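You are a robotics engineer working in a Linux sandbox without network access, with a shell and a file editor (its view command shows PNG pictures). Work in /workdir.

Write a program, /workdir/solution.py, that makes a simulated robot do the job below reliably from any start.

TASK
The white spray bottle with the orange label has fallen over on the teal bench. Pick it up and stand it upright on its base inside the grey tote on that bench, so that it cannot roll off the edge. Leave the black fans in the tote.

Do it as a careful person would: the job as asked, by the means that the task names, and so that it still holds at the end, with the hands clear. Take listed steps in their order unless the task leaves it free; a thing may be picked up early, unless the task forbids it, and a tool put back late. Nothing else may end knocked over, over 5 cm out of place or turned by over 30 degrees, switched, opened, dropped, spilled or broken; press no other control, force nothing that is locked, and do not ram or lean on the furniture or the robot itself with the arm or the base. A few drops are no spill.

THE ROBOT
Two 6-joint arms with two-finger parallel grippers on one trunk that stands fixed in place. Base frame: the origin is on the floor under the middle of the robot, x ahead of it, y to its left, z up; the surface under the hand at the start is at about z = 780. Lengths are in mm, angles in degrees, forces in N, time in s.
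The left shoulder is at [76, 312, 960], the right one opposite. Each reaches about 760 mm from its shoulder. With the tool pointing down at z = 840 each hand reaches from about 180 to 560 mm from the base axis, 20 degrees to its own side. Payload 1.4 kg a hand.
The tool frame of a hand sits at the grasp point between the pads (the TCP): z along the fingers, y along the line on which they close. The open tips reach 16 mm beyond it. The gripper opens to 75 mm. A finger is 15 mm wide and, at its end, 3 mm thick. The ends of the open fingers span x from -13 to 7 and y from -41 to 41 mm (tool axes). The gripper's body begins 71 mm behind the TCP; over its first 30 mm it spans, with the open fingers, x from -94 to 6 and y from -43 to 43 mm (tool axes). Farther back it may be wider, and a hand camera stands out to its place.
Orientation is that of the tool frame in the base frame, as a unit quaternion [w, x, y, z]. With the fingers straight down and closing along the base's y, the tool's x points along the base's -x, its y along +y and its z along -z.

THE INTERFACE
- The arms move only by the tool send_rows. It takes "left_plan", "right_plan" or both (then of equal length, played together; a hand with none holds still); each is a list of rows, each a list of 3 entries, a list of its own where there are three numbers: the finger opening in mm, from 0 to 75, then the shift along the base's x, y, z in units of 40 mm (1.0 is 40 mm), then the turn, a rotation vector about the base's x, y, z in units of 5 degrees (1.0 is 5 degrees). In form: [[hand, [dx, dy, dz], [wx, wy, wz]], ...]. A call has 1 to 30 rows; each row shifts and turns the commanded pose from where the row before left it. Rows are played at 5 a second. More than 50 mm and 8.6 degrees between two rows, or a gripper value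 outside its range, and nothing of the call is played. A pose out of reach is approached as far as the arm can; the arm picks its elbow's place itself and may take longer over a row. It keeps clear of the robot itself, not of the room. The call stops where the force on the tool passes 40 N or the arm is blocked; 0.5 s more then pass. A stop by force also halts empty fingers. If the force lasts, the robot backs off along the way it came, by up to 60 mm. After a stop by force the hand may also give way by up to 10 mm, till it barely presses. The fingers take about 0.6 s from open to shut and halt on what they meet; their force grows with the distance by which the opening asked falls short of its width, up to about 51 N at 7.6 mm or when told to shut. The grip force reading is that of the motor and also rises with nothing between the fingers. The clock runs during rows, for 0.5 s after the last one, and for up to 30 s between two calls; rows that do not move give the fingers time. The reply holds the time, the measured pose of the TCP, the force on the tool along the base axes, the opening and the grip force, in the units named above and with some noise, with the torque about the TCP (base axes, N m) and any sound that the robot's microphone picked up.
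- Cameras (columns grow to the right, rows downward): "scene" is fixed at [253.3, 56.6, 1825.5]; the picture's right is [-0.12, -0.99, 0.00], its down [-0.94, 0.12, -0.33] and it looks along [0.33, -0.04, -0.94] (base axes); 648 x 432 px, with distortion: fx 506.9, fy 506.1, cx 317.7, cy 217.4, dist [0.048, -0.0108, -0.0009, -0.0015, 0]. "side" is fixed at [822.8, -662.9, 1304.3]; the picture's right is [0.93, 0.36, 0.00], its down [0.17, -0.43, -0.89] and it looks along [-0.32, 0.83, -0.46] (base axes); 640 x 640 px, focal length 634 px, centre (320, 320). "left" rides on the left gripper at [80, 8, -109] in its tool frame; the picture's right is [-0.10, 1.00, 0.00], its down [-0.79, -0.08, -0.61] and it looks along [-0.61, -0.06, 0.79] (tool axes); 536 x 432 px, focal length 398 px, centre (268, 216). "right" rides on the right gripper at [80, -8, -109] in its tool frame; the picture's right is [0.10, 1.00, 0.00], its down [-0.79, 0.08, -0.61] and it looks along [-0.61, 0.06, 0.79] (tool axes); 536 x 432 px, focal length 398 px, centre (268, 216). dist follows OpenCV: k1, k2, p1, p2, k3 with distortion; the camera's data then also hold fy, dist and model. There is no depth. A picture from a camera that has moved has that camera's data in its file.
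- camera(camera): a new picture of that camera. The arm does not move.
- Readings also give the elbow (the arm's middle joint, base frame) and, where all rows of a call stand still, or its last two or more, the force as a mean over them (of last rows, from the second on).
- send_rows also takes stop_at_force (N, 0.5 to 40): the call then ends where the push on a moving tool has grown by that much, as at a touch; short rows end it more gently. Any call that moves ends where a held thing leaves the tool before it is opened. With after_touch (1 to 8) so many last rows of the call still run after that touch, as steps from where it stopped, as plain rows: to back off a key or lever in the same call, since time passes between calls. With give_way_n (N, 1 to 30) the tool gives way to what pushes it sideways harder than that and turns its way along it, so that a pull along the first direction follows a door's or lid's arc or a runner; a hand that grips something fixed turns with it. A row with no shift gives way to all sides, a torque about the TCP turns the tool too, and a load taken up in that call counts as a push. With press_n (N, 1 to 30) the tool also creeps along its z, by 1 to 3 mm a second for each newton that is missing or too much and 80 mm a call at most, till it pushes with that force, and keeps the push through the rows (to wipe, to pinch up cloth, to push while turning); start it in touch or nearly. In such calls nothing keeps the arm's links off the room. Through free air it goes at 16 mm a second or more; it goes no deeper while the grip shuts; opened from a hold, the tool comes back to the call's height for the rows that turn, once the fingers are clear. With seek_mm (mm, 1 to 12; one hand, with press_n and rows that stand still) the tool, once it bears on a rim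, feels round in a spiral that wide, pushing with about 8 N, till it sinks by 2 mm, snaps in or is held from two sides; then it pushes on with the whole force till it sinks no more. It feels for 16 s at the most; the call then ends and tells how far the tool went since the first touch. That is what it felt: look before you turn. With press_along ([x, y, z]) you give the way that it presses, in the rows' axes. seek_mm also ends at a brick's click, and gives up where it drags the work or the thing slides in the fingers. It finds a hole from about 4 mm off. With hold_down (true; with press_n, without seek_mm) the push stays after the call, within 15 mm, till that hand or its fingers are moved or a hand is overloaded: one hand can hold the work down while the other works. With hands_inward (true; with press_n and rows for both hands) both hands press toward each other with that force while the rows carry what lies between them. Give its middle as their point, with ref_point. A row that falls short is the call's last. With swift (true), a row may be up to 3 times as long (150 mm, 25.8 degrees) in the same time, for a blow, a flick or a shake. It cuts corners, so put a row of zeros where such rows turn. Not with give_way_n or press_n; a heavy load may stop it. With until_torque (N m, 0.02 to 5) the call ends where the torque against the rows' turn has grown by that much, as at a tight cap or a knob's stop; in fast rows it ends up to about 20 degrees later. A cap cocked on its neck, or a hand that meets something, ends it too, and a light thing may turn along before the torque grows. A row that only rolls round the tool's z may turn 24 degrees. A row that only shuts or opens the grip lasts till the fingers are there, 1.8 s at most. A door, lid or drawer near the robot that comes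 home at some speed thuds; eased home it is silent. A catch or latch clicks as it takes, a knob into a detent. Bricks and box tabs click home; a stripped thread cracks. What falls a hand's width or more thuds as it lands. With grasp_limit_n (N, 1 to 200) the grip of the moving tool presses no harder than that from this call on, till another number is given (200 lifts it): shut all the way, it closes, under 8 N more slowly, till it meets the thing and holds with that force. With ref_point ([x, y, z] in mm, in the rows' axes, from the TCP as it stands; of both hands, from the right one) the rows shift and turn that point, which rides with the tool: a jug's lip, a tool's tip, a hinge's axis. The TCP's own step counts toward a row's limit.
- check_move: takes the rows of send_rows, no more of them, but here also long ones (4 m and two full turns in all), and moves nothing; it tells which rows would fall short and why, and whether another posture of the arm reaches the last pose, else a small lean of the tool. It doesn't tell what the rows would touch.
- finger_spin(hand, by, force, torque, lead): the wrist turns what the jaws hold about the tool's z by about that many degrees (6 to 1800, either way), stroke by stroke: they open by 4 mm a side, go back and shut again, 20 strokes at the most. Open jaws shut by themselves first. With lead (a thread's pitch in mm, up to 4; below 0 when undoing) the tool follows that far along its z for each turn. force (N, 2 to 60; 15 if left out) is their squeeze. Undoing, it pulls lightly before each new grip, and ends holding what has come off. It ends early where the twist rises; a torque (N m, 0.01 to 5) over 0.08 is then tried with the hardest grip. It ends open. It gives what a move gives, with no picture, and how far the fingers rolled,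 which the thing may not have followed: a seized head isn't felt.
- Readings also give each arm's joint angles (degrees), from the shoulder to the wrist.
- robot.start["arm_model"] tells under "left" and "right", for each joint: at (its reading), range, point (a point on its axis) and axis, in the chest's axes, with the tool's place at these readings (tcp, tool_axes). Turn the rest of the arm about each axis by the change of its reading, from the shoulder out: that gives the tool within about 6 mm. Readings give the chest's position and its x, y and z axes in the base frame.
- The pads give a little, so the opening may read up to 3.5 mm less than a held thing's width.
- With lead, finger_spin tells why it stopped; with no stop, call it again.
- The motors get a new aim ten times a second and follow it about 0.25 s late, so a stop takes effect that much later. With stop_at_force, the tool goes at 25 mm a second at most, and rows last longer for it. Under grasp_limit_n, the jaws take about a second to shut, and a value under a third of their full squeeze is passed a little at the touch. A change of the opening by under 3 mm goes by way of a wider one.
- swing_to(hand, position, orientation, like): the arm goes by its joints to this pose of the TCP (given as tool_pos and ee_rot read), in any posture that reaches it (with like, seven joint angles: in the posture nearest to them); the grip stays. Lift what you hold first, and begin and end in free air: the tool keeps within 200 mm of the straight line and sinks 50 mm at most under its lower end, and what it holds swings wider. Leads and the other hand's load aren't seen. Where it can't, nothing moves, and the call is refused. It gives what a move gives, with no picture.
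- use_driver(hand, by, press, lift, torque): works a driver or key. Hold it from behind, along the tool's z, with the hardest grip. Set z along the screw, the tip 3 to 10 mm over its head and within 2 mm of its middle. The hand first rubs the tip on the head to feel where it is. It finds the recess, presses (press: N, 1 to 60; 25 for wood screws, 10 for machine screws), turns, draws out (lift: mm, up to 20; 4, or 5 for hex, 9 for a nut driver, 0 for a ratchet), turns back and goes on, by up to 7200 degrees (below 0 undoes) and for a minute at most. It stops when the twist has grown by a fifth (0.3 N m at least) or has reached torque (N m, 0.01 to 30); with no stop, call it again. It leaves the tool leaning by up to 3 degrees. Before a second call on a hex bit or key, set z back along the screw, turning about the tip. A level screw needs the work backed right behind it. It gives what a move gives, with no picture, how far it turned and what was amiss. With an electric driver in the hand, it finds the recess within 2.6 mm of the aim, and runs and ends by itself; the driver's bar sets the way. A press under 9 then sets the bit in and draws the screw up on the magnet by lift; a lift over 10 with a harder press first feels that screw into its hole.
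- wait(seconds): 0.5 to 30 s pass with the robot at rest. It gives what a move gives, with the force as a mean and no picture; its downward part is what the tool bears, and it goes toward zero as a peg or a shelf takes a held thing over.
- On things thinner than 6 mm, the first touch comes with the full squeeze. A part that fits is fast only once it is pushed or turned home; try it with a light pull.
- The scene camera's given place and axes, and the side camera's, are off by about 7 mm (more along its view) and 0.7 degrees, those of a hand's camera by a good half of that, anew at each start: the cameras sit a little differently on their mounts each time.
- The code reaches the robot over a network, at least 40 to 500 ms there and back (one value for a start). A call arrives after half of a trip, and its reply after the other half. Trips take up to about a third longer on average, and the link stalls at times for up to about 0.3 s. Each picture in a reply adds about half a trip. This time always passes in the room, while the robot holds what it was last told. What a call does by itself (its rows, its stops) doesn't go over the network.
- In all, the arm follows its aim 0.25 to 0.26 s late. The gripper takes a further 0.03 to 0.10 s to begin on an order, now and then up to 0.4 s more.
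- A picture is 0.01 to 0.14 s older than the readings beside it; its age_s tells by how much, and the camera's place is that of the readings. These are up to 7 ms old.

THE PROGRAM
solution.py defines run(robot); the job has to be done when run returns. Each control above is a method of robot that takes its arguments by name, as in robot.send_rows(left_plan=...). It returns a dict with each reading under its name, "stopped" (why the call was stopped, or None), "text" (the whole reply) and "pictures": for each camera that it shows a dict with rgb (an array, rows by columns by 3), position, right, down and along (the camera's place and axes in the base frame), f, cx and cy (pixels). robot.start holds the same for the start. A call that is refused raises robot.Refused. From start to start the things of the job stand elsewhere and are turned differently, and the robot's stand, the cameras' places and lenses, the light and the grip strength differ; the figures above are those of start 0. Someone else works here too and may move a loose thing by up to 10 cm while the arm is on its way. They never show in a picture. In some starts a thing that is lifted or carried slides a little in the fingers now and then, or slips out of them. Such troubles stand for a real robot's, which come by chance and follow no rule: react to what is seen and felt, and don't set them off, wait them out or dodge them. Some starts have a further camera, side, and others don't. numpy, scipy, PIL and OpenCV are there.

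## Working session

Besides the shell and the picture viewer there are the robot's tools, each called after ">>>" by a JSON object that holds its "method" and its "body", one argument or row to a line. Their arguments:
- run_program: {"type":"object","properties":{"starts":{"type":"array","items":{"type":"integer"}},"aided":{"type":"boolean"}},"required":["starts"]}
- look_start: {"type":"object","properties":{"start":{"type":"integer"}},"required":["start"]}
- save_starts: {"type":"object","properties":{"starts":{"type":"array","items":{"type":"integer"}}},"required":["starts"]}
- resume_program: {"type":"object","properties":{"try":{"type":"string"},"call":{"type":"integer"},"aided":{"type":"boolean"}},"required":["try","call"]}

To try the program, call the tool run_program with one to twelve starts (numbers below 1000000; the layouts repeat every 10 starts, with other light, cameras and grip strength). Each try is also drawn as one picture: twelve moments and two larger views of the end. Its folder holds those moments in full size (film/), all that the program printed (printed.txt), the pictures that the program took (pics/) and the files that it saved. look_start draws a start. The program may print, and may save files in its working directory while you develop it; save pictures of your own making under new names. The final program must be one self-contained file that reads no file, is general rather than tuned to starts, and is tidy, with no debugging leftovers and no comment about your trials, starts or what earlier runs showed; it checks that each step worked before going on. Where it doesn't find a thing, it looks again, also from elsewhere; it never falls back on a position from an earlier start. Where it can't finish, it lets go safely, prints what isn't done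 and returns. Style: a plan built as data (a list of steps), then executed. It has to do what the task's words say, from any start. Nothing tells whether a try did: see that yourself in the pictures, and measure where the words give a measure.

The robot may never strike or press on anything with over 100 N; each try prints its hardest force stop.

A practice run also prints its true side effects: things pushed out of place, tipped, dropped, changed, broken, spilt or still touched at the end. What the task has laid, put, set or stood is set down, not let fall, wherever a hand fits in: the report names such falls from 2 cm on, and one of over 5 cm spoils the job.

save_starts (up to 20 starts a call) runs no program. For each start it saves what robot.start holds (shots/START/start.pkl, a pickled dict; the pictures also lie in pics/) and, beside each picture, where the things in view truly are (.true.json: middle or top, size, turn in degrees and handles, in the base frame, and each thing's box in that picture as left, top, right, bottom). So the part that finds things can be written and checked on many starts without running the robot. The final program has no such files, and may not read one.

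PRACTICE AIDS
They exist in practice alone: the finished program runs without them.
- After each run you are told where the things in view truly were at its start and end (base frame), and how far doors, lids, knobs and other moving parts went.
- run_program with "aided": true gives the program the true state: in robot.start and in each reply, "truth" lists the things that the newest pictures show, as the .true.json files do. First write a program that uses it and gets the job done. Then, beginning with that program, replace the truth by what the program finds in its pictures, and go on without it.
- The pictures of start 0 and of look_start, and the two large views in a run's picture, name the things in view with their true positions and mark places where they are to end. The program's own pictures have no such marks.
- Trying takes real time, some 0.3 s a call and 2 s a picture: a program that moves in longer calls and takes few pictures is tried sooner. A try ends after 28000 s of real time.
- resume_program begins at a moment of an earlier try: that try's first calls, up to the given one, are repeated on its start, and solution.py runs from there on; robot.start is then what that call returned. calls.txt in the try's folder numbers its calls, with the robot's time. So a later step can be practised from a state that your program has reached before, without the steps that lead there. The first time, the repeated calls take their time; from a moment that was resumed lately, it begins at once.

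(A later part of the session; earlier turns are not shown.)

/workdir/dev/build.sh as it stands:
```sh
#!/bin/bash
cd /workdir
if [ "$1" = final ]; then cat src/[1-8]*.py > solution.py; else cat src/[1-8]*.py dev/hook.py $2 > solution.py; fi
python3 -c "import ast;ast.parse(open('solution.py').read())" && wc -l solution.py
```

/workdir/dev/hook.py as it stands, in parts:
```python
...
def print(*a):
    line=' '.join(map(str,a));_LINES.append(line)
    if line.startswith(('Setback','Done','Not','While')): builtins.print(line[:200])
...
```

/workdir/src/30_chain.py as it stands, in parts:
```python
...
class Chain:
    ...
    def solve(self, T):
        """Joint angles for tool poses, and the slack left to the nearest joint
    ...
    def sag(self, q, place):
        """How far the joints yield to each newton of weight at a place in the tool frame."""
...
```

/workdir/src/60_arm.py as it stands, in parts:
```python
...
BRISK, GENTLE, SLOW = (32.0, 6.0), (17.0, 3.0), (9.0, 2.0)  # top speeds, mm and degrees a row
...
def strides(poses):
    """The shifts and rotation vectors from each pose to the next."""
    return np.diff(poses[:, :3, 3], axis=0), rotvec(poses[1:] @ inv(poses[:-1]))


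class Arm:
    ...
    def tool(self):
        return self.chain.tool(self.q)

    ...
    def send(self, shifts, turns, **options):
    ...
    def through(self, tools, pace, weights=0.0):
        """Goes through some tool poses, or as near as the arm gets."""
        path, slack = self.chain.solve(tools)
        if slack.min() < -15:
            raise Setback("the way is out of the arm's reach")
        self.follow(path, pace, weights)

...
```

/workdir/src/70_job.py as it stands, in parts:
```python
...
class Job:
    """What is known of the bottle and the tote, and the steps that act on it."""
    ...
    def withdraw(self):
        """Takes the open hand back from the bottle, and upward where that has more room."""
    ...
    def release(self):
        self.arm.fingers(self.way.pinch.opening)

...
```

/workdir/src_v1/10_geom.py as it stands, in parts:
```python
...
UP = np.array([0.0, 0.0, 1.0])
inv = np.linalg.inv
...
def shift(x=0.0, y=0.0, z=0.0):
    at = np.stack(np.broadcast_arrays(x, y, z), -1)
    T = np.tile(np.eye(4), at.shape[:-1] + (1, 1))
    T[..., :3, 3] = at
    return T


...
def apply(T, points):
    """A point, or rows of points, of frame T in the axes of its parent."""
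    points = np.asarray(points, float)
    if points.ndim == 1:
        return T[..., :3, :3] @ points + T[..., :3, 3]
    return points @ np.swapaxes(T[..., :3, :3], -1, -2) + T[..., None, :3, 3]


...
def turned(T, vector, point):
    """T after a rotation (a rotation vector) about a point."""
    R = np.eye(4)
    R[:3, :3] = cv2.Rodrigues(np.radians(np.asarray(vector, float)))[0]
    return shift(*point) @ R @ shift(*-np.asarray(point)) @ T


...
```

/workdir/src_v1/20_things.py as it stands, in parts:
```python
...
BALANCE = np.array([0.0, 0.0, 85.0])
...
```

```bash
cd /workdir; cut -c1-215 runs/011_start5/dev.txt; echo; grep -vE "sight|look" runs/011_start6/dev.txt | cut -c1-200 | head -75
```

```text
   look True scene tote (array([ 788., -109.]), -0.1, [[840.0, -108.0], [855.0, -231.0], [858.0, 12.0]]) bottle [624. 156. 780.] up [ 0.  0. 57.] yaw -1 | err head [9. 6. 0.] base [9. 6. 0.] rot [-0.   0.  -0.5] tru
     move l t=12.5 n=1 w=0.0 at [ 310.  474. 1152.] err [ 0.3 -0.7  3.8] [ 0.4 -0.6 -0.1] dq [ 0.1 -0.3 -0.4 -0.1 -0.   0. ] gap 74.9
     move r t=17.9 n=1 w=0.0 at [ 309. -477. 1151.] err [-0.3 -2.6  3.4] [-0.6 -0.8 -0.5] dq [-0.4 -0.3 -0.2 -0.5  0.1  0. ] gap 75.1
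   look True scene tote (array([ 788., -110.]), -0.1, [[840.0, -108.0], [855.0, -231.0], [858.0, 12.0]]) bottle [624. 156. 780.] up [ 0.  0. 57.] yaw -1 | mid err [9. 6. 0.] 10s
   way 2.19 left seat [ -2.   0. 249.] az 0 ang 80.0->80.0 end [732.  16. 784.] up [ 0.  0. 57.] yaw 15 top 930 lean 11 3s
Step: go near the bottle
     fingers (75.0,) gap 74.9 force 0.2 at [ 310.  474. 1153.]
     move l t=38.4 n=2 w=0.0 at [ 494.  159. 1008.] err [-0.3  1.6 -4. ] [0.  0.6 0.4] dq [-0.1  0.3  0.2  0.1  0.3  0.2] gap 74.9
Step: check that nothing has moved
Step: close in on the bottle
     sight a=0.96 moved [  4.7  -0.9 -14. ] [1.3 1.7 1.8] tcp_b [-134.5    6.4  237.5] z_b [56.9 -1.3  6.7] | err head [ 13.   5. -14.] base [  6.  11. -14.] rot [1.3 1.7 1.3] true tilt 0.0
     move l t=42.5 n=3 w=0.0 at [ 573.  147. 1020.] err [-0.4  0.7 -1. ] [0.1 0.4 0.4] dq [ 0.1 -0.1  0.   0.5  0.5 -0. ] gap 74.9
     sight a=0.91 moved [0.4 1.6 0.6] [ 1.2  0.4 -0.1] tcp_b [-55.9  -1.2 241.4] z_b [56.4  0.7 10. ] | err head [14. -3. -2.] base [12.  3. -2.] rot [ 1.3  0.5 -0.7] true tilt 0.0
     move l t=44.9 n=3 w=0.0 at [ 624.  147. 1022.] err [ 0.3 -0.9 -1.8] [ 0.   0.5 -0.3] dq [-0.  -0.  -0.1  0.6 -0.3  0.2] gap 74.9
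     sight a=0.78 moved [0.3 0.7 0.1] [ 0.1 -0.   0.1] tcp_b [ -5.   -1.6 241.5] z_b [56.5 -0.4  9.5] | err head [14. -2.  1.] base [14. -1.  1.] rot [ 0.1  0.  -0.5] true tilt 0.0
     skew [-2.3 -1.6  1.6] offs [[5.0, -8.0, 1.0], [5.0, -8.0, 1.0]] miss [ 0.1 -1.6 -1.9]
Step: pinch it firmly
     fingers (0, 200.0) gap 24.0 force 57.8 at [ 625.  146. 1022.]
     sight a=0.84 moved [0.2 0.5 0.2] [-0.1 -0.1 -0.2] tcp_b [ -4.8  -2.5 241.6] z_b [56.5 -0.2  9.4] | err head [14. -2.  1.] base [12. -2.  1.] rot [-0.   0.4 -0.7] true tilt 0.5
Step: lift it
     move l t=52.1 n=2 w=8.0 at [ 624.  147. 1044.] err [-0.6  1.5 -3.2] [0.4 0.9 0.1] dq [-0.1 -0.3  0.2  1.   0.  -0.1] gap 24.0 lag [ 2.5  2.  10.3] model [3.4 2.7 9.9]
     sight a=0.81 moved [-0.3 -0.1 -0. ] [-0.1  0.  -0. ] tcp_b [ -4.6  -2.4 241.6] z_b [56.5 -0.2  9.4] | err head [13. -1.  5.] base [16. -2.  5.] rot [-0.3 -0.7 -0.6] true tilt 1.6
     move l t=57.1 n=8 w=8.0 at [ 625.  144. 1161.] err [  0.2  -2.1 -10.9] [ 0.6  1.4 -0.3] dq [ 0.2  0.4  0.6  0.6 -0.1 -0. ] gap 24.0 lag [3.1 2.4 9.9] model [3.4 2.9 9.9]
     move l t=59.6 n=1 w=8.0 at [ 626.  148. 1165.] err [ 0.8  1.7 -6.6] [0.5 0.9 0.1] dq [-0.2  0.2  0.4  0.4 -0.1 -0.1] gap 24.0 lag [2.9 2.1 9.8] model [3.4 2.9 9.9]
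     sight a=0.81 moved [ 0.1 -0.7  0.6] [ 0.4 -0.3 -0.3] tcp_b [ -4.7  -1.8 241.1] z_b [56.6  0.1  9.1] | err head [13. -1.  5.] base [17.  1.  5.] rot [ 0.2 -1.  -0.9] true tilt 1.6
     observe [623. 161. 920.] up [ 2. -1. 57.] yaw 2 skew [-1.4  0.9  1.5] offs [[7.0, 3.0, -5.0], [12.0, -1.0, -4.0]] fans 3 tote [ 792. -106.] | err head [13.  7.  1.] base [13.  8.  1.] rot [0.3 0.1 1.6] true til
Step: choose its spot
     move l t=63.6 n=8 w=8.0 at [ 625.  155. 1176.] err [-0.8  0.1 -9.9] [0.3 1.5 0. ] dq [ 0.  -0.   0.8  0.9  0.1  0.3] gap 24.0 lag [2.7 2.4 9.9] model [3.4 2.9 9.6]
     sight a=0.76 moved [0.1 0.3 0.3] [0.1 0.  0.1] tcp_b [ -4.7  -2.  240.8] z_b [56.6  0.   9.1] | err head [13.  8.  0.] base [10.  8.  1.] rot [0.2 0.7 1.7] true tilt 2.7
   way 2.03 left seat [ -2.   0. 249.] az 0 ang 80.0->80.0 end [719.  19. 784.] up [ 0.  0. 57.] yaw 15 top 945 lean 7 7s
Step: carry it over the spot
     move l t=68.9 n=8 w=8.0 at [ 687.   27. 1175.] err [-0.5 -0.8 -9. ] [ 1.   1.7 -0.4] dq [ 0.  -1.6  3.5  0.4 -0.3  0.5] gap 24.0 lag [3.1 2.4 9.1] model [4.  2.7 8.3]
     move l t=71.3 n=1 w=8.0 at [ 688.   28. 1177.] err [ 0.7  0.1 -6.4] [0.6 0.6 0.4] dq [ 0.   0.1  0.8 -0.4  0.4 -0.5] gap 24.0 lag [3.3 2.1 8.4] model [4.  2.7 8.3]
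     move l t=73.7 n=1 w=8.0 at [ 690.   29. 1172.] err [  2.4   1.5 -11.6] [0.8 1.3 0.5] dq [-0.2  0.   1.5 -0.1  0.3 -0.1] gap 24.0 lag [3.2 2.8 8.3] model [4.  2.7 8.3]
     sight a=0.82 moved [-0.2 -0.  -0.1] [-0.  -0.3 -0.3] tcp_b [ -4.6  -2.  240.9] z_b [56.6  0.3  8.9] | err head [11.  6.  2.] base [10.  7.  2.] rot [-0.   0.5  1. ] true tilt 6.2
     observe [717.  27. 935.] up [-6.  2. 57.] yaw 17 skew [-2.2  2.4  1.1] offs [[4.0, 7.0, -1.0], [9.0, 4.0, 0.0]] fans 3 tote [ 791. -102.] | err head [10. 11.  3.] base [10.  9.  3.] rot [-0.6  0.1  2.4] true ti
Step: lower it
     move l t=79.5 n=8 w=8.0 at [ 716.   22. 1056.] err [ 0.9  1.6 -0.6] [0.  0.3 0.5] dq [-0.1  0.5 -1.2  1.   0.4  0.1] gap 24.0 lag [3.2 1.5 8.2] model [4.1 2.6 7.7]
     sight a=0.81 moved [ 0.7 -0.2 -0.8] [ 0.4 -0.4 -0. ] tcp_b [ -5.3  -1.6 241.8] z_b [56.7  0.4  8.4] | err head [11. 10.  5.] base [14. 10.  5.] rot [-0.  -0.7  2.9] true tilt 0.7
     move l t=85.6 n=2 w=0.0 at [ 714.   18. 1026.] err [ 0.5 -2.6  2.2] [ 0.2 -0.7 -0.2] dq [ 0.2  0.7 -1.2 -0.6 -0.2 -0.8] gap 24.0
     sight a=0.77 moved [-0.4  0.1  1.1] [-0.1 -0.   0.1] tcp_b [ -4.9  -1.9 240.7] z_b [56.7  0.2  8.3] | err head [10.  9.  1.] base [9. 8. 1.] rot [-0.1  0.   2.4] true tilt 0.8
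Step: check that it stands
     observe [721.  18. 783.] up [-0. -0. 57.] yaw 14 skew [-1.4  1.4  1.8] offs [[4.0, 1.0, -3.0], [10.0, -2.0, -4.0]] fans 3 tote [ 788. -108.] | err head [10.  5. -1.] base [10.  6. -1.] rot [0.1 0.  1.4] true ti
Step: let go of it
     fingers (75.0,) gap 74.5 force 0.1 at [ 716.   14. 1014.]
Step: take the hand away
     move l t=92.2 n=8 w=0.0 at [ 611.  -12. 1027.] err [  1.2   0.5 -16.2] [ 0.5  1.5 -0.3] dq [-0.2  0.8  0.8  0.9 -0.3  1.3] gap 74.5
     move l t=102.8 n=2 w=0.0 at [ 305.  474. 1146.] err [-4.7 -1.2 -2.3] [-0.4  0.5  0.1] dq [-0.4 -0.6  0.8  0.4 -0.2 -0.2] gap 74.5
   look True scene tote (array([ 788., -109.]), -0.2, [[840.0, -107.0], [855.0, -230.0], [855.0, 13.0]]) bottle [726.  19. 784.] up [ 0.  0. 57.] yaw 12 | mid err [15.  6.  0.] 10s
Done: the bottle stands upright in the tote.

     move l t=12.4 n=1 w=0.0 at [ 310.  476. 1151.] err [0.4 1.3 2.8] [ 0.8 -0.3  0.2] dq [ 0.2 -0.1 -0.3 -0.3  0.6 -0. ] gap 75.0
     move r t=17.0 n=1 w=0.0 at [ 308. -474. 1150.] err [-2.1  1.2  1.7] [-0.2  0.2 -0.3] dq [ 0.2 -0.2 -0.3  0.6  0.6  0.2] gap 75.0
   way 0.63 left seat [ -2.   0. 249.] az 0 ang 260.0->132.5 end [514. 195. 780.] up [ 0. -0. 57.] yaw -5 top 838 lean 6 1s
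Step: go near the bottle
     fingers (75.0,) gap 75.0 force 0.0 at [ 310.  476. 1152.]
     move l t=41.4 n=2 w=0.0 at [262. 175. 945.] err [ 0.4 -2.4 -2.4] [ 0.2  0.2 -0.3] dq [ 0.4  0.7 -0.1 -0.3  0.   0.1] gap 75.0
Step: check that nothing has moved
Step: close in on the bottle
     move l t=45.0 n=3 w=0.0 at [273. 184. 889.] err [-0.5 -1.2 -2.4] [-0.   0.3  0.1] dq [ 0.2  0.5  0.1 -0.3 -0.1  0.3] gap 75.0
     move l t=47.4 n=3 w=0.0 at [276. 192. 839.] err [-1.5  0.5 -2.7] [0.1 0.4 0.1] dq [-0.   0.4  0.3 -0.3 -0.1  0.1] gap 75.0
     skew [ 2.4 -1.2  4.6] offs [[-3.0, 1.0, 1.0], [-3.0, 1.0, 1.0]] miss [-0.2  0.9 -2.1]
Step: pinch it lightly
     fingers (0, 20) gap 31.4 force 19.7 at [277. 192. 839.]
Setback: the fingers shut on 31 mm, not on their seat
     move l t=52.6 n=1 w=0.0 at [276. 191. 839.] err [-0.5 -1.  -0.2] [-0.2  0.1 -0.2] dq [ 0.1  0.   0.  -0.  -0.3 -0.1] gap 31.4
     fingers (75.0,) gap 74.8 force 0.0 at [276. 193. 838.]
     move l t=58.0 n=8 w=0.0 at [256. 178. 971.] err [-2.  -0.2  0.5] [ 0.4  0.3 -0.2] dq [ 0.4  0.1 -0.2  0.6  0.1  0.2] gap 74.8
     move l t=62.8 n=1 w=0.0 at [ 312.  475. 1150.] err [1.9 0.7 2. ] [ 0.4 -0.6 -0.2] dq [ 0.1 -0.1 -0.  -0.6 -0.1 -0.1] gap 74.8
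   way 0.71 left seat [ -2.   0. 254.] az 0 ang 260.0->130.0 end [514. 195. 780.] up [ 0.  0. 57.] yaw -6 top 838 lean 6 1s
Step: go near the bottle
     fingers (75.0,) gap 74.8 force 0.1 at [ 311.  476. 1151.]
     move l t=87.0 n=2 w=0.0 at [258. 176. 944.] err [ 0.8 -0.7 -3.5] [ 0.2  0.4 -0.1] dq [ 0.   0.7  0.1 -0.5  0.  -0. ] gap 74.8
Step: check that nothing has moved
Step: close in on the bottle
     move l t=90.7 n=3 w=0.0 at [269. 186. 889.] err [ 0.1  0.3 -3.5] [-0.   0.1 -0.1] dq [-0.1  0.3  0.5 -0.8 -0.1 -0.2] gap 74.8
     move l t=93.1 n=3 w=0.0 at [274. 192. 839.] err [-0.4  0.5 -2.7] [-0.1  0.2  0.1] dq [-0.2  0.4  0.3 -0.6 -0.2 -0.1] gap 74.8
     skew [ 2.4 -1.3  4.5] offs [[-3.0, 0.0, 1.0], [-3.0, 0.0, 1.0]] miss [ 0.9  1.1 -1.6]
Step: pinch it lightly
     fingers (0, 20) gap 24.0 force 20.5 at [272. 192. 838.]
Step: tip it up
     move l t=107.7 n=15 w=0.0 at [ 506.  194. 1033.] err [ 4.7 -2.4 -2.3] [-0.7 -0.3  0.4] dq [ 0.1  0.9 -0.2 -1.  -0.   0.7] gap 24.0
Step: check that it stands
     observe [508. 187. 786.] up [ 3.  1. 57.] yaw -7 skew [ 3.8 -2.3  4.3] offs [[-11.0, -5.0, -5.0], [1.0, -4.0, -3.0]] fans 3 tote [774. 140.] | err head [ -7. -10.   4.] base [ -7. -12.   4.] rot 
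     move l t=110.4 n=4 w=0.0 at [ 495.  188. 1028.] err [ 6.3 -1.4 -0.3] [-0.5 -0.6  0.1] dq [-0.2  1.  -0.5 -1.1 -0.3  0.2] gap 24.0
     observe [505. 185. 785.] up [ 2.  0. 57.] yaw -6 skew [ 4.3 -2.3  4.3] offs [[-14.0, -7.0, -8.0], [-1.0, -6.0, -3.0]] fans 3 tote [771. 139.] | err head [-10. -12.   4.] base [-11. -14.   4.] rot
Step: let go of it
     fingers (75.0,) gap 74.8 force 0.2 at [ 502.  185. 1035.]
Step: take the hand away
     move l t=116.8 n=8 w=0.0 at [ 416.  194. 1126.] err [ 3.  -1.   3.1] [-0.2 -0.9 -0.1] dq [-0.   0.1 -0.1 -0.9 -0.1 -0.2] gap 74.8
     move l t=121.0 n=1 w=0.0 at [ 309.  474. 1147.] err [-0.2 -0.3 -0.6] [-0.8 -0.1  0.1] dq [-0.4  0.2 -0.2  0.4 -0.8  0.2] gap 74.8
   way 1.41 left seat [ -2.   0. 254.] az 0 ang 100.0->100.0 end [730. 246. 784.] up [ 0.  0. 57.] yaw 30 top 945 lean 7 4s
Step: go near the bottle
     fingers (75.0,) gap 74.8 force 0.1 at [ 309.  475. 1148.]
     move l t=140.3 n=2 w=0.0 at [ 402.  205. 1053.] err [-1.1 -1.2  3.8] [-0.3 -0.5  0.2] dq [ 0.5 -0.5 -0.2  0.1  0.7  0.2] gap 74.8
Step: check that nothing has moved
Step: close in on the bottle
     move l t=143.8 n=3 w=0.0 at [ 446.  196. 1039.] err [ 0.7 -0.4 -1.3] [-0.   0.3 -0. ] dq [-0.   0.3 -0.1  0.1 -0.1  0.1] gap 74.8
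     move l t=146.1 n=3 w=0.0 at [ 499.  190. 1034.] err [-0.   0.1 -1.6] [-0.2 -0.1  0. ] dq [-0.   0.2  0.4 -0.6 -0.1  0.2] gap 74.8
     skew [ 3.4 -2.5  3.1] offs [[-11.0, -3.0, 7.0], [-11.0, -3.0, 7.0]] miss [-0.7  0.1 -1.8]
Step: pinch it firmly
     fingers (0, 200.0) gap 23.7 force 51.8 at [ 500.  190. 1035.]
Step: lift it
     move l t=153.4 n=2 w=8.0 at [ 494.  190. 1038.] err [ -5.7   0.6 -22. ] [ 1.2  4.9 -0.5] dq [-0.1  0.7 -0.   4.4 -0.7  0.2] gap 23.8 lag [0. 0. 0.] model [2.6 2.8 9.7]
Setback: the move was stopped: stopped in row 18 (left hand): the arm was blocked; the commanded pose is now the measured one
     move l t=157.2 n=14 w=0.0 at [ 507.  189. 1034.] err [ 7.1 -1.3 -1.3] [ 0.2 -1.   0.3] dq [ 0.1  1.9 -0.4 -2.5  0.4 -0.4] gap 23.9
     fingers (75.0,) gap 75.0 force 0.0 at [494. 192. 989.]
     move l t=162.3 n=8 w=0.0 at [ 387.  205. 1030.] err [ -2.3   1.1 -15. ] [0.9 2.7 0.2] dq [-0.   1.1  0.5  1.3  0.   0.3] gap 75.0
     move l t=167.6 n=2 w=0.0 at [ 306.  475. 1138.] err [-3.3  0.5 -9.3] [-0.9  2.  -0.1] dq [-0.3  0.5  1.   0.7 -0.  -0.6] gap 75.0
   way 1.45 left seat [ -2.   0. 249.] az 0 ang 100.0->100.0 end [730. 230. 784.] up [ 0.  0. 57.] yaw 30 top 945 lean 7 2s
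Step: go near the bottle
     fingers (75.0,) gap 75.0 force 0.0 at [ 306.  476. 1139.]
     move l t=185.6 n=2 w=0.0 at [ 375.  209. 1044.] err [-2.7  1.3  0.1] [-0.2  0.1  0.3] dq [ 0.2 -0.9  0.2  0.8  0.4  0.3] gap 75.0
Step: check that nothing has moved
Step: close in on the bottle
     move l t=189.0 n=3 w=0.0 at [ 423.  198. 1039.] err [-0.6 -0.2 -1. ] [-0.3  0.2  0.3] dq [ 0.2 -0.   0.1  0.1  0.5  0.4] gap 75.0
     move l t=191.4 n=3 w=0.0 at [ 475.  194. 1031.] err [ 0.  -0.5 -0.2] [-0.5  0.1  0.1] dq [ 0.   0.   0.  -0.1 -0.   0.5] gap 75.0
     skew [ 3.4 -2.4  3. ] offs [[-10.0, -3.0, 7.0], [-10.0, -3.0, 7.0]] miss [-0.2  0.1 -0.5]
Step: pinch it firmly
     fingers (0, 200.0) gap 23.9 force 52.0 at [ 475.  194. 1032.]
Step: lift it
     move l t=198.1 n=2 w=8.0 at [ 475.  196. 1056.] err [-0.3  2.  -1.3] [ 0.1  0.7 -0.3] dq [-0.6 -0.1 -0.3  1.2 -0.9 -0. ] gap 23.9 lag [2.5 1.  5.8] model [2.5 2.8 9.6]
     move l t=203.6 n=8 w=8.0 at [ 460.  200. 1120.] err [-15.4   5.6 -69.9] [ 3.9 13.7  0.1] dq [-0.2  1.7  2.5 10.1 -0.3  0.6] gap 23.9 lag [0. 0. 0.] model [2.5 2.9 9.7]
Setback: the move was stopped: stopped in row 20 (left hand): the arm was blocked; the commanded pose is now the measured one
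     move l t=209.2 n=29 w=0.0 at [ 454.  202. 1038.] err [-21.    8.3   6.3] [ 4.8 13.6 -0.7] dq [ -0.5  -3.  -11.9  29.2  -1.1  -0.6] gap 23.9
While backing off: the move was stopped: stopped in row 23 (left hand): the arm was blocked; the commanded pose is now the measured one
```

```bash
cd /workdir; cat > dev/x3.py <<'EOF'

def lift(j):
    a=j.arm;a.load_place=apply(inv(a.tool)@j.bottle,BALANCE);q0=a.q;T0=a.tool;B0=j.bottle
    print('DEV lag at grasp',a.lag(),a.hand)
    def at(dz,lean):
        T=shift(z=dz)@T0;return turned(T,-lean*np.cross(UP,T0[:3,2]),T[:3,3])
    a.through(np.array([T0,at(40,-3),at(80,-14)]),GENTLE,[6,8,8])
    def loop(i,step,n):
        out=[];qs=a.q
        for s in [1]*n+[-1]*2*n+[1]*2*n+[-1]*n:
            c=a.chain.solve(a.cmd)[0];d=np.eye(6)[i]*s*step
            a.send(*strides(a.chain.tool(np.array([c,c+d/2,c+d]))))
            out.append((s,(a.q-qs)[i],(a.q-a.skew-a.chain.solve(a.cmd)[0])[i]-8*a.chain.sag(a.q,a.load_place)[i]*a.holds))
        print('DEV joint',i,'model',8*a.chain.sag(a.q,a.load_place)*a.holds);print('DEV dir',np.array(out).T[0]);print('DEV pos',np.array(out).T[1]);print('DEV lag-model',np.array(out).T[2])
    loop(3,1.0,4);loop(1,0.8,3);loop(2,0.8,3)
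    a.through(np.array([at(40,-3),T0,T0]),GENTLE,[8,8,0])
    j.release();j.withdraw()
    loop(3,1.0,3)
    raise SystemExit
Job.lift=lift
EOF
dev/build.sh dev dev/x3.py
```

```text
1572 solution.py
```

>>> {"method": "run_program", "body": {
  "starts": [5,10,22],
  "aided": true
}}

```text
start 5: the program ran to its end; ended at 143 s after 97 calls; force stops 0; side effects: none; picture: runs/012_start5/film.png
truly, at the start (base frame, mm): spray bottle middle [612.0, 150.0, 915.0], turned 0.0 degrees; grey fan tote 3 top [780.0, -114.0, 784.0], turned 0.0 degrees; spare fan middle [837.0, -112.0, 793.0], turned 45.0 degrees; spray bottle trigger middle [576.0, 150.0, 1005.0], turned to -0.0 degrees (shut 0.0, open 20.0)
truly, at the end (base frame, mm): spray bottle middle [606.0, 157.0, 915.0], turned 0.0 degrees; grey fan tote 3 top [780.0, -114.0, 784.0], turned 0.0 degrees; spare fan middle [837.0, -112.0, 793.0], turned 45.0 degrees; spray bottle trigger middle [570.0, 157.0, 1005.0], turned to -0.0 degrees (shut 0.0, open 20.0)
truly, parts that move: spray bottle trigger turns from 0 (shut) to 20 (open) degrees: -0 at the start, -0 to -0 on the way, -0 at the end

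start 10: the program ran to its end; ended at 269 s after 170 calls; force stops 0; side effects: none; picture: runs/012_start10/film.png
truly, at the start (base frame, mm): spray bottle middle [512.0, 100.0, 915.0], turned 0.0 degrees; grey fan tote 3 top [763.0, 0.0, 784.0], turned 0.0 degrees; spare fan middle [820.0, 2.0, 793.0], turned 45.0 degrees; spray bottle trigger middle [476.0, 100.0, 1005.0], turned to -0.0 degrees (shut 0.0, open 20.0)
truly, at the end (base frame, mm): spray bottle middle [447.0, 107.0, 915.0], turned -4.0 degrees; grey fan tote 3 top [763.0, 0.0, 784.0], turned 0.0 degrees; spare fan middle [820.0, 2.0, 793.0], turned 45.0 degrees; spray bottle trigger middle [410.0, 110.0, 1005.0], turned to -0.0 degrees (shut 0.0, open 20.0)
truly, parts that move: spray bottle trigger turns from 0 (shut) to 20 (open) degrees: -0 at the start, -0 to -0 on the way, -0 at the end
Setback: there is nothing between the fingers

start 22: the program ran to its end; ended at 257 s after 137 calls; force stops 0; side effects: none; picture: runs/012_start22/film.png
truly, at the start (base frame, mm): spray bottle middle [512.0, 150.0, 915.0], turned 0.0 degrees; grey fan tote 3 top [745.0, 50.0, 784.0], turned 0.0 degrees; spare fan middle [802.0, 52.0, 793.0], turned 45.0 degrees; spray bottle trigger middle [476.0, 150.0, 1005.0], turned to -0.0 degrees (shut 0.0, open 20.0)
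truly, at the end (base frame, mm): spray bottle middle [471.0, 154.0, 915.0], turned -3.0 degrees; grey fan tote 3 top [745.0, 50.0, 784.0], turned 0.0 degrees; spare fan middle [802.0, 52.0, 793.0], turned 45.0 degrees; spray bottle trigger middle [435.0, 156.0, 1005.0], turned to -0.0 degrees (shut 0.0, open 20.0)
truly, parts that move: spray bottle trigger turns from 0 (shut) to 20 (open) degrees: -0 at the start, -0 to -0 on the way, -0 at the end
Setback: the move was stopped: stopped in row 21 (left hand): the held thing left the tool; the commanded pose is now the measured one
Setback: the move was stopped: stopped in row 18 (left hand): the held thing left the tool; the commanded pose is now the measured one
```

```bash
cd /workdir; for s in 5 10 22; do echo == $s; grep -E "DEV (lag|joint|pos)|Setback|w=8|way" runs/012_start$s/dev.txt | cut -c1-230; done
```

```text
== 5
   way 2.18 left seat [ -2.   0. 249.] az 0 ang 80.0->80.0 end [732.  16. 784.] up [ 0.  0. 57.] yaw 15 top 930 lean 11 3s
DEV lag at grasp [-0.2  0.5 -0.6] left
     move l t=52.7 n=3 w=8.0 at [ 625.  146. 1092.] err [-0.8 -0.  -5.8] [ 0.2  1.3 -0.5] dq [-0.2  0.1 -0.   1.3 -0.7  0.2] gap 23.8 lag [2.7 2.6 7.9] model [3.2 2.7 8.1]
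DEV joint 3 model [ 0.   3.2  2.6  7.8 -0.2  0.2]
DEV pos [ 0.3  1.7  2.3  3.5  3.4  2.7  2.2  0.8  0.3 -0.9 -1.7 -2.6 -2.8 -2.1 -1.6 -0.4  0.7  1.5  2.3  3.6  2.9  2.7  1.6  0.7]
DEV lag-model [-0.7 -0.1 -0.3  0.1  1.   1.1  1.5  0.9  1.3  1.   1.1  1.  -0.1 -0.4 -0.8 -0.4 -0.1 -0.2 -0.3  0.2  0.4  1.2  0.9  0.9]
DEV joint 1 model [ 0.   3.2  2.6  7.7 -0.3  0.2]
DEV pos [ 0.3  0.8  1.8  1.7  1.7  1.4  0.4 -0.4 -1.4 -1.3 -1.3 -0.7  0.2  0.8  1.6  1.5  1.4  1.4]
DEV lag-model [-0.9 -1.2 -0.9 -0.2  0.5  1.   0.8  0.8  0.6 -0.1 -0.8 -1.1 -1.  -1.2 -1.2 -0.5  0.2  1. ]
DEV joint 2 model [ 0.   3.1  2.6  7.7 -0.3  0.2]
DEV pos [ 0.2  0.8  1.6  1.7  1.4  0.7 -0.5 -0.9 -1.8 -1.7 -1.2 -0.6  0.1  1.1  2.   2.   1.9  0.6]
DEV lag-model [-0.6 -0.7 -0.7  0.2  0.6  0.8  0.3  0.7  0.6 -0.1 -0.4 -0.6 -0.6 -0.5 -0.3  0.5  1.2  0.7]
DEV joint 3 model [0. 0. 0. 0. 0. 0.]
DEV pos [ 0.5  1.8  3.3  2.7  1.4  0.7 -0.5 -2.  -2.9 -2.4 -1.6 -0.4  1.   1.9  2.7  2.2  1.8  0.3]
DEV lag-model [-0.9 -0.6 -0.1  0.3 -0.   0.4  0.1 -0.4 -0.3 -0.7 -0.9 -0.8 -0.4 -0.4 -0.6 -0.2  0.4 -0.1]
== 10
   way 0.87 right seat [ -2.   0. 249.] az 0 ang 90.0->90.0 end [691. -29. 784.] up [ 0.  0. 57.] yaw -16 top 945 lean 7 4s
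DEV lag at grasp [-0.6  0.5 -0.6] right
     move r t=59.2 n=3 w=8.0 at [ 530.   98. 1090.] err [-2.3 -1.7 -0.8] [-0.6  0.3  0.1] dq [ 0.1 -0.6  0.8  0.3  0.1 -0.2] gap 24.0 lag [2.3 2.4 5.7] model [3.4 2.3 5.9]
DEV joint 3 model [ 0.   3.4  2.3  5.7 -1.5  0.1]
DEV pos [ 0.4  1.3  2.5  3.1  2.5  2.8  1.4  0.9  0.1 -0.7 -2.4 -2.3 -1.8 -0.9 -0.4  0.3  0.6  1.5  2.3  3.1  2.6  2.3  1.7  0.1]
DEV lag-model [-0.6 -0.5 -0.2 -0.4 -0.1  1.1  0.5  0.9  1.   1.   0.   1.2  0.7  0.8  0.4  0.2 -0.5 -0.3 -0.4 -0.4  0.1  0.7  0.9  0.1]
DEV joint 1 model [ 0.   3.4  2.3  5.5 -1.5  0.2]
DEV pos [ 0.   0.9  1.6  1.5  1.7  1.4  1.1 -0.  -1.1 -1.1 -0.9 -0.5  0.   0.9  1.6  1.5  1.4  1.1]
DEV lag-model [-1.3 -1.3 -1.3 -0.7  0.4  0.8  1.3  1.   0.8 -0.  -0.7 -1.1 -1.3 -1.3 -1.4 -0.6  0.   0.5]
Setback: there is nothing between the fingers
   way 1.09 left seat [ -2.   0. 254.] az 0 ang 100.0->100.0 end [693.  76. 784.] up [ 0.  0. 57.] yaw 14 top 945 lean 7 2s
DEV lag at grasp [-0.4  0.6  0.3] left
     move l t=172.2 n=3 w=8.0 at [ 457.  102. 1105.] err [ 0.7  1.  -2.7] [ 0.2  0.5 -0.2] dq [-0.3  0.2  0.1  0.2 -0.5 -0.2] gap 24.0 lag [1.5 2.2 6.1] model [2.3 2.4 6.2]
DEV joint 3 model [ 0.   2.3  2.4  5.9 -1.1  0.2]
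DEV pos [ 0.9  1.6  2.5  3.6  3.3  2.9  1.8  1.1  0.6 -0.6 -1.5 -2.2 -2.2 -1.5 -0.6 -0.3  0.9  1.5  2.3  3.3  3.6  2.4  1.4  0.7]
DEV lag-model [ 0.1 -0.1  0.1  0.3  0.9  1.5  1.1  1.3  1.7  1.2  1.1  1.3  0.3  0.2  0.2 -0.3  0.1 -0.2 -0.2  0.   1.3  0.9  0.7  0.9]
DEV joint 1 model [ 0.   2.3  2.4  5.8 -1.1  0.2]
DEV pos [ 0.5  1.5  2.2  2.1  2.1  1.2  0.8 -0.4 -0.9 -1.1 -0.9 -0.3  0.5  1.4  2.3  2.2  2.   1.1]
DEV lag-model [-0.8 -0.7 -0.7  0.   0.7  0.7  1.1  0.7  1.  -0.  -0.6 -0.8 -0.8 -0.8 -0.6  0.1  0.7  0.6]
DEV joint 2 model [ 0.   2.3  2.3  5.8 -1.1  0.2]
DEV pos [ 0.4  1.2  2.1  2.   1.5  0.9 -0.2 -1.1 -1.5 -1.4 -0.9 -0.1  0.4  1.7  2.   1.9  1.5  1.1]
DEV lag-model [-0.7 -0.6 -0.5  0.2  0.5  0.6  0.3  0.2  0.6 -0.1 -0.4 -0.4 -0.7 -0.1 -0.7  0.1  0.5  0.8]
DEV joint 3 model [ 0.  0.  0.  0. -0.  0.]
DEV pos [ 0.8  1.8  3.6  3.3  1.5  1.5  0.1 -0.7 -2.4 -1.9 -0.9  0.1  1.   2.3  2.8  3.   2.2  1. ]
DEV lag-model [-0.6 -0.6  0.2  0.8  0.1  1.   0.7  0.8  0.1 -0.3 -0.3 -0.3 -0.4 -0.1 -0.6  0.6  0.8  0.5]
== 22
   way 0.87 left seat [ -2.   0. 249.] az 0 ang 100.0->100.0 end [692.  84. 784.] up [ 0.  0. 57.] yaw 15 top 945 lean 7 7s
DEV lag at grasp [ 0.7  0.2 -0.2] left
     move l t=56.8 n=3 w=8.0 at [ 539.  147. 1152.] err [12.1 -3.9 55. ] [ -3.9 -10.6   0.3] dq [ 0.1 -2.1 -1.  -8.4  0.6 -0.6] gap 0.0 lag [0. 0. 0.] model [0. 0. 0.]
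Setback: the move was stopped: stopped in row 21 (left hand): the held thing left the tool; the commanded pose is now the measured one
   way 1.01 left seat [ -2.   0. 254.] az 0 ang 100.0->100.0 end [692.  84. 784.] up [ 0.  0. 57.] yaw 15 top 945 lean 7 2s
DEV lag at grasp [ 0.6  0.1 -0.7] left
     move l t=105.3 n=3 w=8.0 at [ 512.  151. 1155.] err [15.5 -5.9 53.2] [ -5.3 -14.7   0.6] dq [  0.4  -2.9   3.8 -16.9   1.4  -1.1] gap 0.0 lag [0. 0. 0.] model [0. 0. 0.]
Setback: the move was stopped: stopped in row 18 (left hand): the held thing left the tool; the commanded pose is now the measured one
   way 1.16 left seat [ -2.   0. 249.] az 0 ang 100.0->100.0 end [691.  83. 784.] up [ 0.  0. 57.] yaw 15 top 945 lean 7 2s
DEV lag at grasp [-0.1  0.4 -1.2] left
     move l t=155.1 n=3 w=8.0 at [ 484.  157. 1094.] err [-0.8  0.  -3.3] [-0.2  0.7 -0.2] dq [-0.2  0.1  0.1  0.4 -0.6  0.3] gap 23.7 lag [1.1 2.7 6. ] model [2.4 2.5 6.7]
DEV joint 3 model [ 0.   2.3  2.4  6.3 -0.7 -0. ]
DEV pos [ 0.5  1.4  2.5  3.3  3.3  2.4  1.5  0.9 -0.3 -0.9 -1.4 -2.3 -2.1 -2.1 -1.4 -0.2  0.4  1.5  2.   3.3  3.1  2.3  1.9  1. ]
DEV lag-model [-1.  -0.9 -0.6 -0.6  0.5  0.3  0.3  0.6  0.1  0.3  0.8  0.7 -0.1 -1.1 -1.2 -0.8 -1.1 -0.7 -1.1 -0.5  0.2  0.2  0.8  0.7]
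DEV joint 1 model [ 0.   2.3  2.4  6.1 -0.7  0. ]
DEV pos [ 0.1  1.3  2.2  2.1  1.9  1.1  0.4 -0.6 -1.4 -1.3 -0.9 -0.4  0.3  0.9  2.1  2.   2.   1.4]
DEV lag-model [-1.6 -1.2 -1.2 -0.5  0.2  0.1  0.3  0.  -0.  -0.7 -1.1 -1.4 -1.5 -1.6 -1.3 -0.5  0.2  0.5]
DEV joint 2 model [ 0.   2.3  2.4  6.2 -0.7  0. ]
DEV pos [ 0.2  1.   1.5  1.5  1.2  0.2 -0.3 -1.  -1.7 -1.7 -1.1 -0.3  0.7  1.4  1.9  1.7  1.6  0.6]
DEV lag-model [-0.1 -0.  -0.3  0.5  0.9  0.7  1.   1.1  1.2  0.4  0.2  0.1  0.4  0.4  0.1  0.7  1.4  1.1]
DEV joint 3 model [ 0.  0.  0.  0. -0.  0.]
DEV pos [ 0.8  1.4  2.6  1.9  1.6  0.7 -0.7 -1.9 -3.1 -2.6 -1.8 -1.2 -0.2  1.1  2.1  2.2  1.   0.6]
DEV lag-model [-0.4 -0.8 -0.6 -0.2  0.4  0.5  0.1 -0.  -0.2 -0.8 -1.  -1.4 -1.4 -1.1 -1.   0.  -0.1  0.4]
```

```bash
cd /workdir; for s in 6 1; do echo == $s; grep -E "Setback|While|w=8|way|skew|fingers \(0" runs/011_start$s/dev.txt | cut -c1-200; done; grep -n -i -B1 -A1 "blocked" runs/011_start6/calls.txt | cut -c1-400 | head -20; ls runs/011_start6
```

```text
== 6
   way 0.63 left seat [ -2.   0. 249.] az 0 ang 260.0->132.5 end [514. 195. 780.] up [ 0. -0. 57.] yaw -5 top 838 lean 6 1s
     skew [ 2.4 -1.2  4.6] offs [[-3.0, 1.0, 1.0], [-3.0, 1.0, 1.0]] miss [-0.2  0.9 -2.1]
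     fingers (0, 20) gap 31.4 force 19.7 at [277. 192. 839.]
Setback: the fingers shut on 31 mm, not on their seat
   way 0.71 left seat [ -2.   0. 254.] az 0 ang 260.0->130.0 end [514. 195. 780.] up [ 0.  0. 57.] yaw -6 top 838 lean 6 1s
     skew [ 2.4 -1.3  4.5] offs [[-3.0, 0.0, 1.0], [-3.0, 0.0, 1.0]] miss [ 0.9  1.1 -1.6]
     fingers (0, 20) gap 24.0 force 20.5 at [272. 192. 838.]
     observe [508. 187. 786.] up [ 3.  1. 57.] yaw -7 skew [ 3.8 -2.3  4.3] offs [[-11.0, -5.0, -5.0], [1.0, -4.0, -3.0]] fans 3 tote [774. 140.] | err head [ -7. -10.   4.] base [ -7. -12.   4.] rot 
     observe [505. 185. 785.] up [ 2.  0. 57.] yaw -6 skew [ 4.3 -2.3  4.3] offs [[-14.0, -7.0, -8.0], [-1.0, -6.0, -3.0]] fans 3 tote [771. 139.] | err head [-10. -12.   4.] base [-11. -14.   4.] rot
Step: take the hand away
   way 1.41 left seat [ -2.   0. 254.] az 0 ang 100.0->100.0 end [730. 246. 784.] up [ 0.  0. 57.] yaw 30 top 945 lean 7 4s
     skew [ 3.4 -2.5  3.1] offs [[-11.0, -3.0, 7.0], [-11.0, -3.0, 7.0]] miss [-0.7  0.1 -1.8]
     fingers (0, 200.0) gap 23.7 force 51.8 at [ 500.  190. 1035.]
     move l t=153.4 n=2 w=8.0 at [ 494.  190. 1038.] err [ -5.7   0.6 -22. ] [ 1.2  4.9 -0.5] dq [-0.1  0.7 -0.   4.4 -0.7  0.2] gap 23.8 lag [0. 0. 0.] model [2.6 2.8 9.7]
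Setback: the move was stopped: stopped in row 18 (left hand): the arm was blocked; the commanded pose is now the measured one
   way 1.45 left seat [ -2.   0. 249.] az 0 ang 100.0->100.0 end [730. 230. 784.] up [ 0.  0. 57.] yaw 30 top 945 lean 7 2s
     skew [ 3.4 -2.4  3. ] offs [[-10.0, -3.0, 7.0], [-10.0, -3.0, 7.0]] miss [-0.2  0.1 -0.5]
     fingers (0, 200.0) gap 23.9 force 52.0 at [ 475.  194. 1032.]
     move l t=198.1 n=2 w=8.0 at [ 475.  196. 1056.] err [-0.3  2.  -1.3] [ 0.1  0.7 -0.3] dq [-0.6 -0.1 -0.3  1.2 -0.9 -0. ] gap 23.9 lag [2.5 1.  5.8] model [2.5 2.8 9.6]
     move l t=203.6 n=8 w=8.0 at [ 460.  200. 1120.] err [-15.4   5.6 -69.9] [ 3.9 13.7  0.1] dq [-0.2  1.7  2.5 10.1 -0.3  0.6] gap 23.9 lag [0. 0. 0.] model [2.5 2.9 9.7]
Setback: the move was stopped: stopped in row 20 (left hand): the arm was blocked; the commanded pose is now the measured one
While backing off: the move was stopped: stopped in row 23 (left hand): the arm was blocked; the commanded pose is now the measured one
   way 1.69 left seat [ -2.   0. 254.] az 0 ang 100.0->100.0 end [730. 246. 784.] up [ 0.  0. 57.] yaw 30 top 945 lean 7 1s
     skew [ 3.5 -2.5  3.1] offs [[-10.0, -2.0, 7.0], [-10.0, -2.0, 7.0]] miss [ 0.3  0.1 -0.2]
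     fingers (0, 200.0) gap 24.0 force 51.6 at [ 395.  217. 1037.]
     move l t=253.2 n=2 w=8.0 at [ 395.  219. 1059.] err [-0.3  1.4 -3.6] [0.3 0.9 0.1] dq [-0.3  0.2 -0.1  0.8 -0.2 -0. ] gap 24.0 lag [ 3.4 -0.7 -1.5] model [2.  2.9 9.7]
     move l t=258.2 n=8 w=8.0 at [ 395.  217. 1191.] err [-0.2  0.  -4.5] [0.5 0.9 0. ] dq [ 0.1  0.2  0.   0.8  0.1 -0.1] gap 24.0 lag [ 3.9 -1.2 -1.6] model [2.  2.8 9.7]
     observe [393. 215. 938.] up [ 2.  0. 57.] yaw -8 skew [ 3.9 -2.4  3.9] offs [[-10.0, -4.0, 1.0], [1.0, -5.0, 1.0]] fans 3 tote [776. 140.] | err head [-7. -9.  8.] base [ -8. -10.   8.] rot [-0.3
   way 0.95 left seat [ -2.   0. 254.] az 0 ang 100.0->100.0 end [720. 210. 784.] up [ 0.  0. 57.] yaw -45 top 945 lean 7 0s
     move l t=269.1 n=8 w=8.0 at [ 686.  220. 1192.] err [ 0.3  0.7 -1.3] [-0.1  0.9  0.3] dq [-0.   1.2 -2.6  2.2  0.2  0.2] gap 24.0 lag [ 15.5 -21.9   4.4] model [3.7 2.6 8.7]
     observe [719. 211. 943.] up [-6.  1. 57.] yaw -45 skew [ 3.4 -2.   4. ] offs [[-10.0, -10.0, 1.0], [1.0, -9.0, 5.0]] fans 3 tote [776. 135.] | err head [ -7. -15.  13.] base [ -8. -15.  13.] rot 
     move l t=274.7 n=8 w=8.0 at [ 718.  211. 1054.] err [  2.1   0.  -15.2] [ 0.2  2.2 -0. ] dq [ 0.   2.  -2.   2.4  0.1 -0.4] gap 24.0 lag [ 7.6 -8.6 -1.7] model [3.8 2.6 7.6]
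     move l t=277.2 n=1 w=8.0 at [ 720.  211. 1048.] err [  4.2   0.7 -20.3] [-0.1  1.5  0.2] dq [-0.   1.8  0.4 -0.9  0.2  0.2] gap 24.0 lag [ 7.7 -7.4 -4.3] model [3.8 2.6 7.6]
     move l t=280.1 n=1 w=8.0 at [ 718.  211. 1048.] err [  1.8   0.4 -20.6] [0.1 2.6 0.3] dq [ 0.1  1.7 -0.3  1.3  0.4 -0.2] gap 24.0 lag [ 8.1 -8.  -3. ] model [3.8 2.6 7.6]
     observe [728. 205. 792.] up [-1.  0. 57.] yaw -45 skew [ 3.6 -1.7  3.3] offs [[-12.0, -11.0, -1.0], [0.0, -10.0, 1.0]] fans 3 tote [774. 133.] | err head [ -9. -17.   8.] base [ -8. -17.   8.] ro
Step: take the hand away
== 1
   way 0.65 left seat [ -2.   0. 249.] az 0 ang 255.0->132.5 end [459. 200. 780.] up [-0. -0. 57.] yaw -5 top 825 lean 6 1s
     skew [0.6 1.7 2.1] offs [[-18.0, 7.0, 9.0], [-18.0, 7.0, 9.0]] miss [-1.   0.8 -1.5]
     fingers (0, 20) gap 23.9 force 16.6 at [207. 204. 844.]
     observe [448. 204. 783.] up [-2. -0. 57.] yaw -6 skew [-0.7  2.   1.3] offs [[-15.0, 7.0, 8.0], [-7.0, 2.0, 5.0]] fans 3 tote [725.  46.] | err head [-8.  2.  2.] base [-9.  4.  2.] rot [0.3 0.  
Step: take the hand away
   way 1.01 left seat [ -2.   0. 249.] az 0 ang 100.0->100.0 end [677. 109. 784.] up [ 0.  0. 57.] yaw -0 top 940 lean 0 4s
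     skew [-0.1  1.7  1.4] offs [[-13.0, 8.0, -5.0], [-13.0, 8.0, -5.0]] miss [ 0.6 -0.4 -1.2]
     fingers (0, 200.0) gap 23.7 force 58.4 at [ 442.  203. 1020.]
     move l t=116.8 n=2 w=8.0 at [ 440.  203. 1039.] err [-2.   0.4 -6.2] [ 0.4  1.4 -0.3] dq [-0.2  0.   0.   1.4 -0.5  0. ] gap 23.7 lag [ 1.5  2.2 10.3] model [2.3 2.8 9.5]
     move l t=122.5 n=8 w=8.0 at [ 441.  203. 1178.] err [-2.   0.7 -7.2] [ 0.2  1.4 -0.3] dq [-0.3 -0.1  0.4  1.2 -0.7  0.2] gap 23.7 lag [ 1.5  2.6 10.1] model [2.3 2.8 9.5]
     observe [438. 207. 932.] up [ 1. -1. 57.] yaw -5 skew [0.1 2.2 1.5] offs [[-14.0, 9.0, -3.0], [-6.0, 2.0, -1.0]] fans 3 tote [717.  48.] | err head [-10.   3.  -3.] base [-10.   5.  -3.] rot [ 0.
   way 0.71 left seat [ -2.   0. 249.] az 0 ang 100.0->100.0 end [669. 109. 784.] up [ 0.  0. 57.] yaw 15 top 945 lean 7 0s
     move l t=131.1 n=8 w=8.0 at [ 633.  121. 1187.] err [-2.8  1.3 -0.9] [ 0.1  1.  -0.2] dq [-0.1 -0.4 -0.1  1.8 -0.3  0.5] gap 23.7 lag [ 2.2  2.5 10. ] model [3.6 2.8 9.2]
     observe [659. 117. 941.] up [-5.  1. 57.] yaw 16 skew [0.8 3.3 1.2] offs [[-13.0, 9.0, -4.0], [-9.0, 5.0, -3.0]] fans 3 tote [717.  50.] | err head [-11.   5.  -5.] base [-10.   7.  -5.] rot [ 0.
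     move l t=136.3 n=8 w=8.0 at [ 631.  125. 1138.] err [ -4.6   2.5 -50.1] [ 5.   9.3 -0.4] dq [-0.1  1.5  1.4  7.5 -0.4 -0.4] gap 23.7 lag [0. 0. 0.] model [3.6 2.8 9.2]
Setback: the move was stopped: stopped in row 9 (left hand): the arm was blocked; the commanded pose is now the measured one
   way 1.15 left seat [ -2.   0. 254.] az 0 ang 100.0->100.0 end [677. 117. 784.] up [ 0.  0. 57.] yaw -0 top 940 lean 0 2s
     skew [-0.   1.8  1.4] offs [[-15.0, 7.0, -5.0], [-15.0, 7.0, -5.0]] miss [1.3 2.5 0.6]
     fingers (0, 200.0) gap 23.6 force 58.1 at [ 435.  201. 1026.]
     move l t=199.8 n=2 w=8.0 at [ 433.  200. 1045.] err [-1.7 -0.6 -6.1] [ 0.4  1.3 -0.2] dq [ 0.1  0.2  0.1  1.1 -0.   0.1] gap 23.6 lag [ 0.  -0.2  7.1] model [2.2 2.8 9.6]
     move l t=205.6 n=8 w=8.0 at [ 436.  203. 1183.] err [-0.6  2.7 -7.8] [0.4 1.5 0.4] dq [-0.4  0.2  0.3  1.1  0.   0.2] gap 23.6 lag [ 2.2 -1.3  6.3] model [2.2 2.8 9.6]
     observe [431. 204. 931.] up [ 2. -1. 57.] yaw -6 skew [0.4 1.7 1.2] offs [[-14.0, 8.0, -3.0], [-6.0, 1.0, -2.0]] fans 3 tote [717.  47.] | err head [-9.  4. -3.] base [-10.   5.  -3.] rot [0.2 0.
   way 0.70 left seat [ -2.   0. 254.] az 0 ang 100.0->100.0 end [661. 101. 784.] up [ 0.  0. 57.] yaw 0 top 940 lean 0 0s
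     move l t=215.0 n=8 w=8.0 at [ 646.  106. 1142.] err [ -9.6   2.7 -49.3] [ 3.9  9.3 -0.5] dq [-0.   1.   1.4  7.7 -0.6  0.1] gap 23.5 lag [0. 0. 0.] model [3.7 2.7 9.2]
Setback: the move was stopped: stopped in row 29 (left hand): the arm was blocked; the commanded pose is now the measured one
   way 1.27 left seat [ -2.   0. 249.] az 0 ang 100.0->100.0 end [677. 109. 784.] up [ 0.  0. 57.] yaw -0 top 940 lean 0 2s
     skew [0.  1.7 1.3] offs [[-14.0, 8.0, -6.0], [-14.0, 8.0, -6.0]] miss [0.4 0.1 0. ]
     fingers (0, 200.0) gap 23.9 force 58.1 at [ 430.  201. 1019.]
     move l t=280.1 n=2 w=8.0 at [ 425.  200. 1023.] err [ -5.   -0.8 -21.1] [ 1.5  4.4 -0.7] dq [ 0.1  1.   0.2  3.5 -0.6  0. ] gap 23.6 lag [0. 0. 0.] model [2.2 2.8 9.6]
Setback: the move was stopped: stopped in row 18 (left hand): the arm was blocked; the commanded pose is now the measured one
While backing off: the move was stopped: stopped in row 1 (left hand): the force on the tool passed its limit at 40 N (the readings are from after the stop); the commanded pose is now the measured one
   way 1.40 left seat [ -2.   0. 254.] az 0 ang 100.0->100.0 end [678. 116. 784.] up [ 0.  0. 57.] yaw 0 top 940 lean 0 2s
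     skew [-0.1  1.6  1.4] offs [[-14.0, 8.0, -5.0], [-14.0, 8.0, -5.0]] miss [ 0.6 -0.3  0.2]
     fingers (0, 200.0) gap 23.8 force 57.9 at [ 408.  204. 1027.]
     move l t=329.8 n=2 w=8.0 at [ 407.  204. 1044.] err [-0.8  0.5 -7.9] [ 0.4  1.8 -0.3] dq [-0.4  0.5 -0.1  1.4 -0.8  0.2] gap 23.8 lag [1.8 1.8 9.9] model [2.1 2.8 9.5]
     move l t=335.5 n=8 w=8.0 at [ 409.  201. 1185.] err [-0.3 -3.3 -6.9] [ 0.6  1.5 -1.2] dq [ 0.   0.5 -0.1  1.2 -1.1 -0.2] gap 23.8 lag [2.1 1.4 9.6] model [2.1 2.8 9.4]
     observe [406. 206. 931.] up [ 2. -2. 57.] yaw -6 skew [0.3 1.7 1. ] offs [[-14.0, 8.0, -3.0], [-7.0, 2.0, -2.0]] fans 3 tote [716.  47.] | err head [-9.  3. -3.] base [-10.   4.  -3.] rot [0.4 0.
   way 0.70 left seat [ -2.   0. 254.] az 0 ang 100.0->100.0 end [660. 133. 784.] up [ 0.  0. 57.] yaw 30 top 945 lean 7 0s
     move l t=347.4 n=8 w=8.0 at [ 624.  141. 1192.] err [-0.4 -0.2 -2.8] [ 0.2  1.  -0.3] dq [-0.1  0.3 -0.9  1.9 -0.4  0.5] gap 23.8 lag [3.4 0.4 7.5] model [3.5 2.5 7.7]
     observe [659. 129. 943.] up [-7.  3. 57.] yaw 31 skew [0.4 2.5 3. ] offs [[-15.0, 9.0, -3.0], [-7.0, -2.0, -3.0]] fans 3 tote [717.  50.] | err head [-10.  -1.  -3.] base [-4. -7. -3.] rot [-1.5 
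     move l t=354.4 n=8 w=8.0 at [ 655.  137. 1059.] err [-0.7  1.1 -8.2] [ 0.3  1.8 -0.2] dq [-0.2  0.5 -0.5  2.3 -0.5  0.7] gap 23.8 lag [2.7 1.4 6.8] model [3.5 2.5 6.5]
     move l t=357.0 n=1 w=8.0 at [ 656.  133. 1063.] err [ 0.3 -2.  -4.7] [ 0.5  0.9 -0.5] dq [ 0.1  0.5 -0.3  0.6 -0.3 -0.3] gap 23.8 lag [2.6 1.1 6. ] model [3.5 2.5 6.5]
     move l t=359.4 n=1 w=8.0 at [ 656.  136. 1059.] err [ 1.   0.6 -8.6] [ 0.3  1.1 -0.3] dq [-0.2  0.5  0.3  0.3 -0.5  0.1] gap 23.8 lag [2.6 1.4 5.8] model [3.5 2.5 6.5]
     observe [656. 144. 778.] up [ 1. -2. 57.] yaw 31 skew [1.  3.4 1.8] offs [[-17.0, 13.0, -4.0], [-13.0, 6.0, -7.0]] fans 3 tote [713.  52.] | err head [-11.   2.  -6.] base [-13.   4.  -6.] rot [0
Step: take the hand away
calls.txt
dev.txt
film
film.png
log.pkl
pics
printed.txt
solution.py
```

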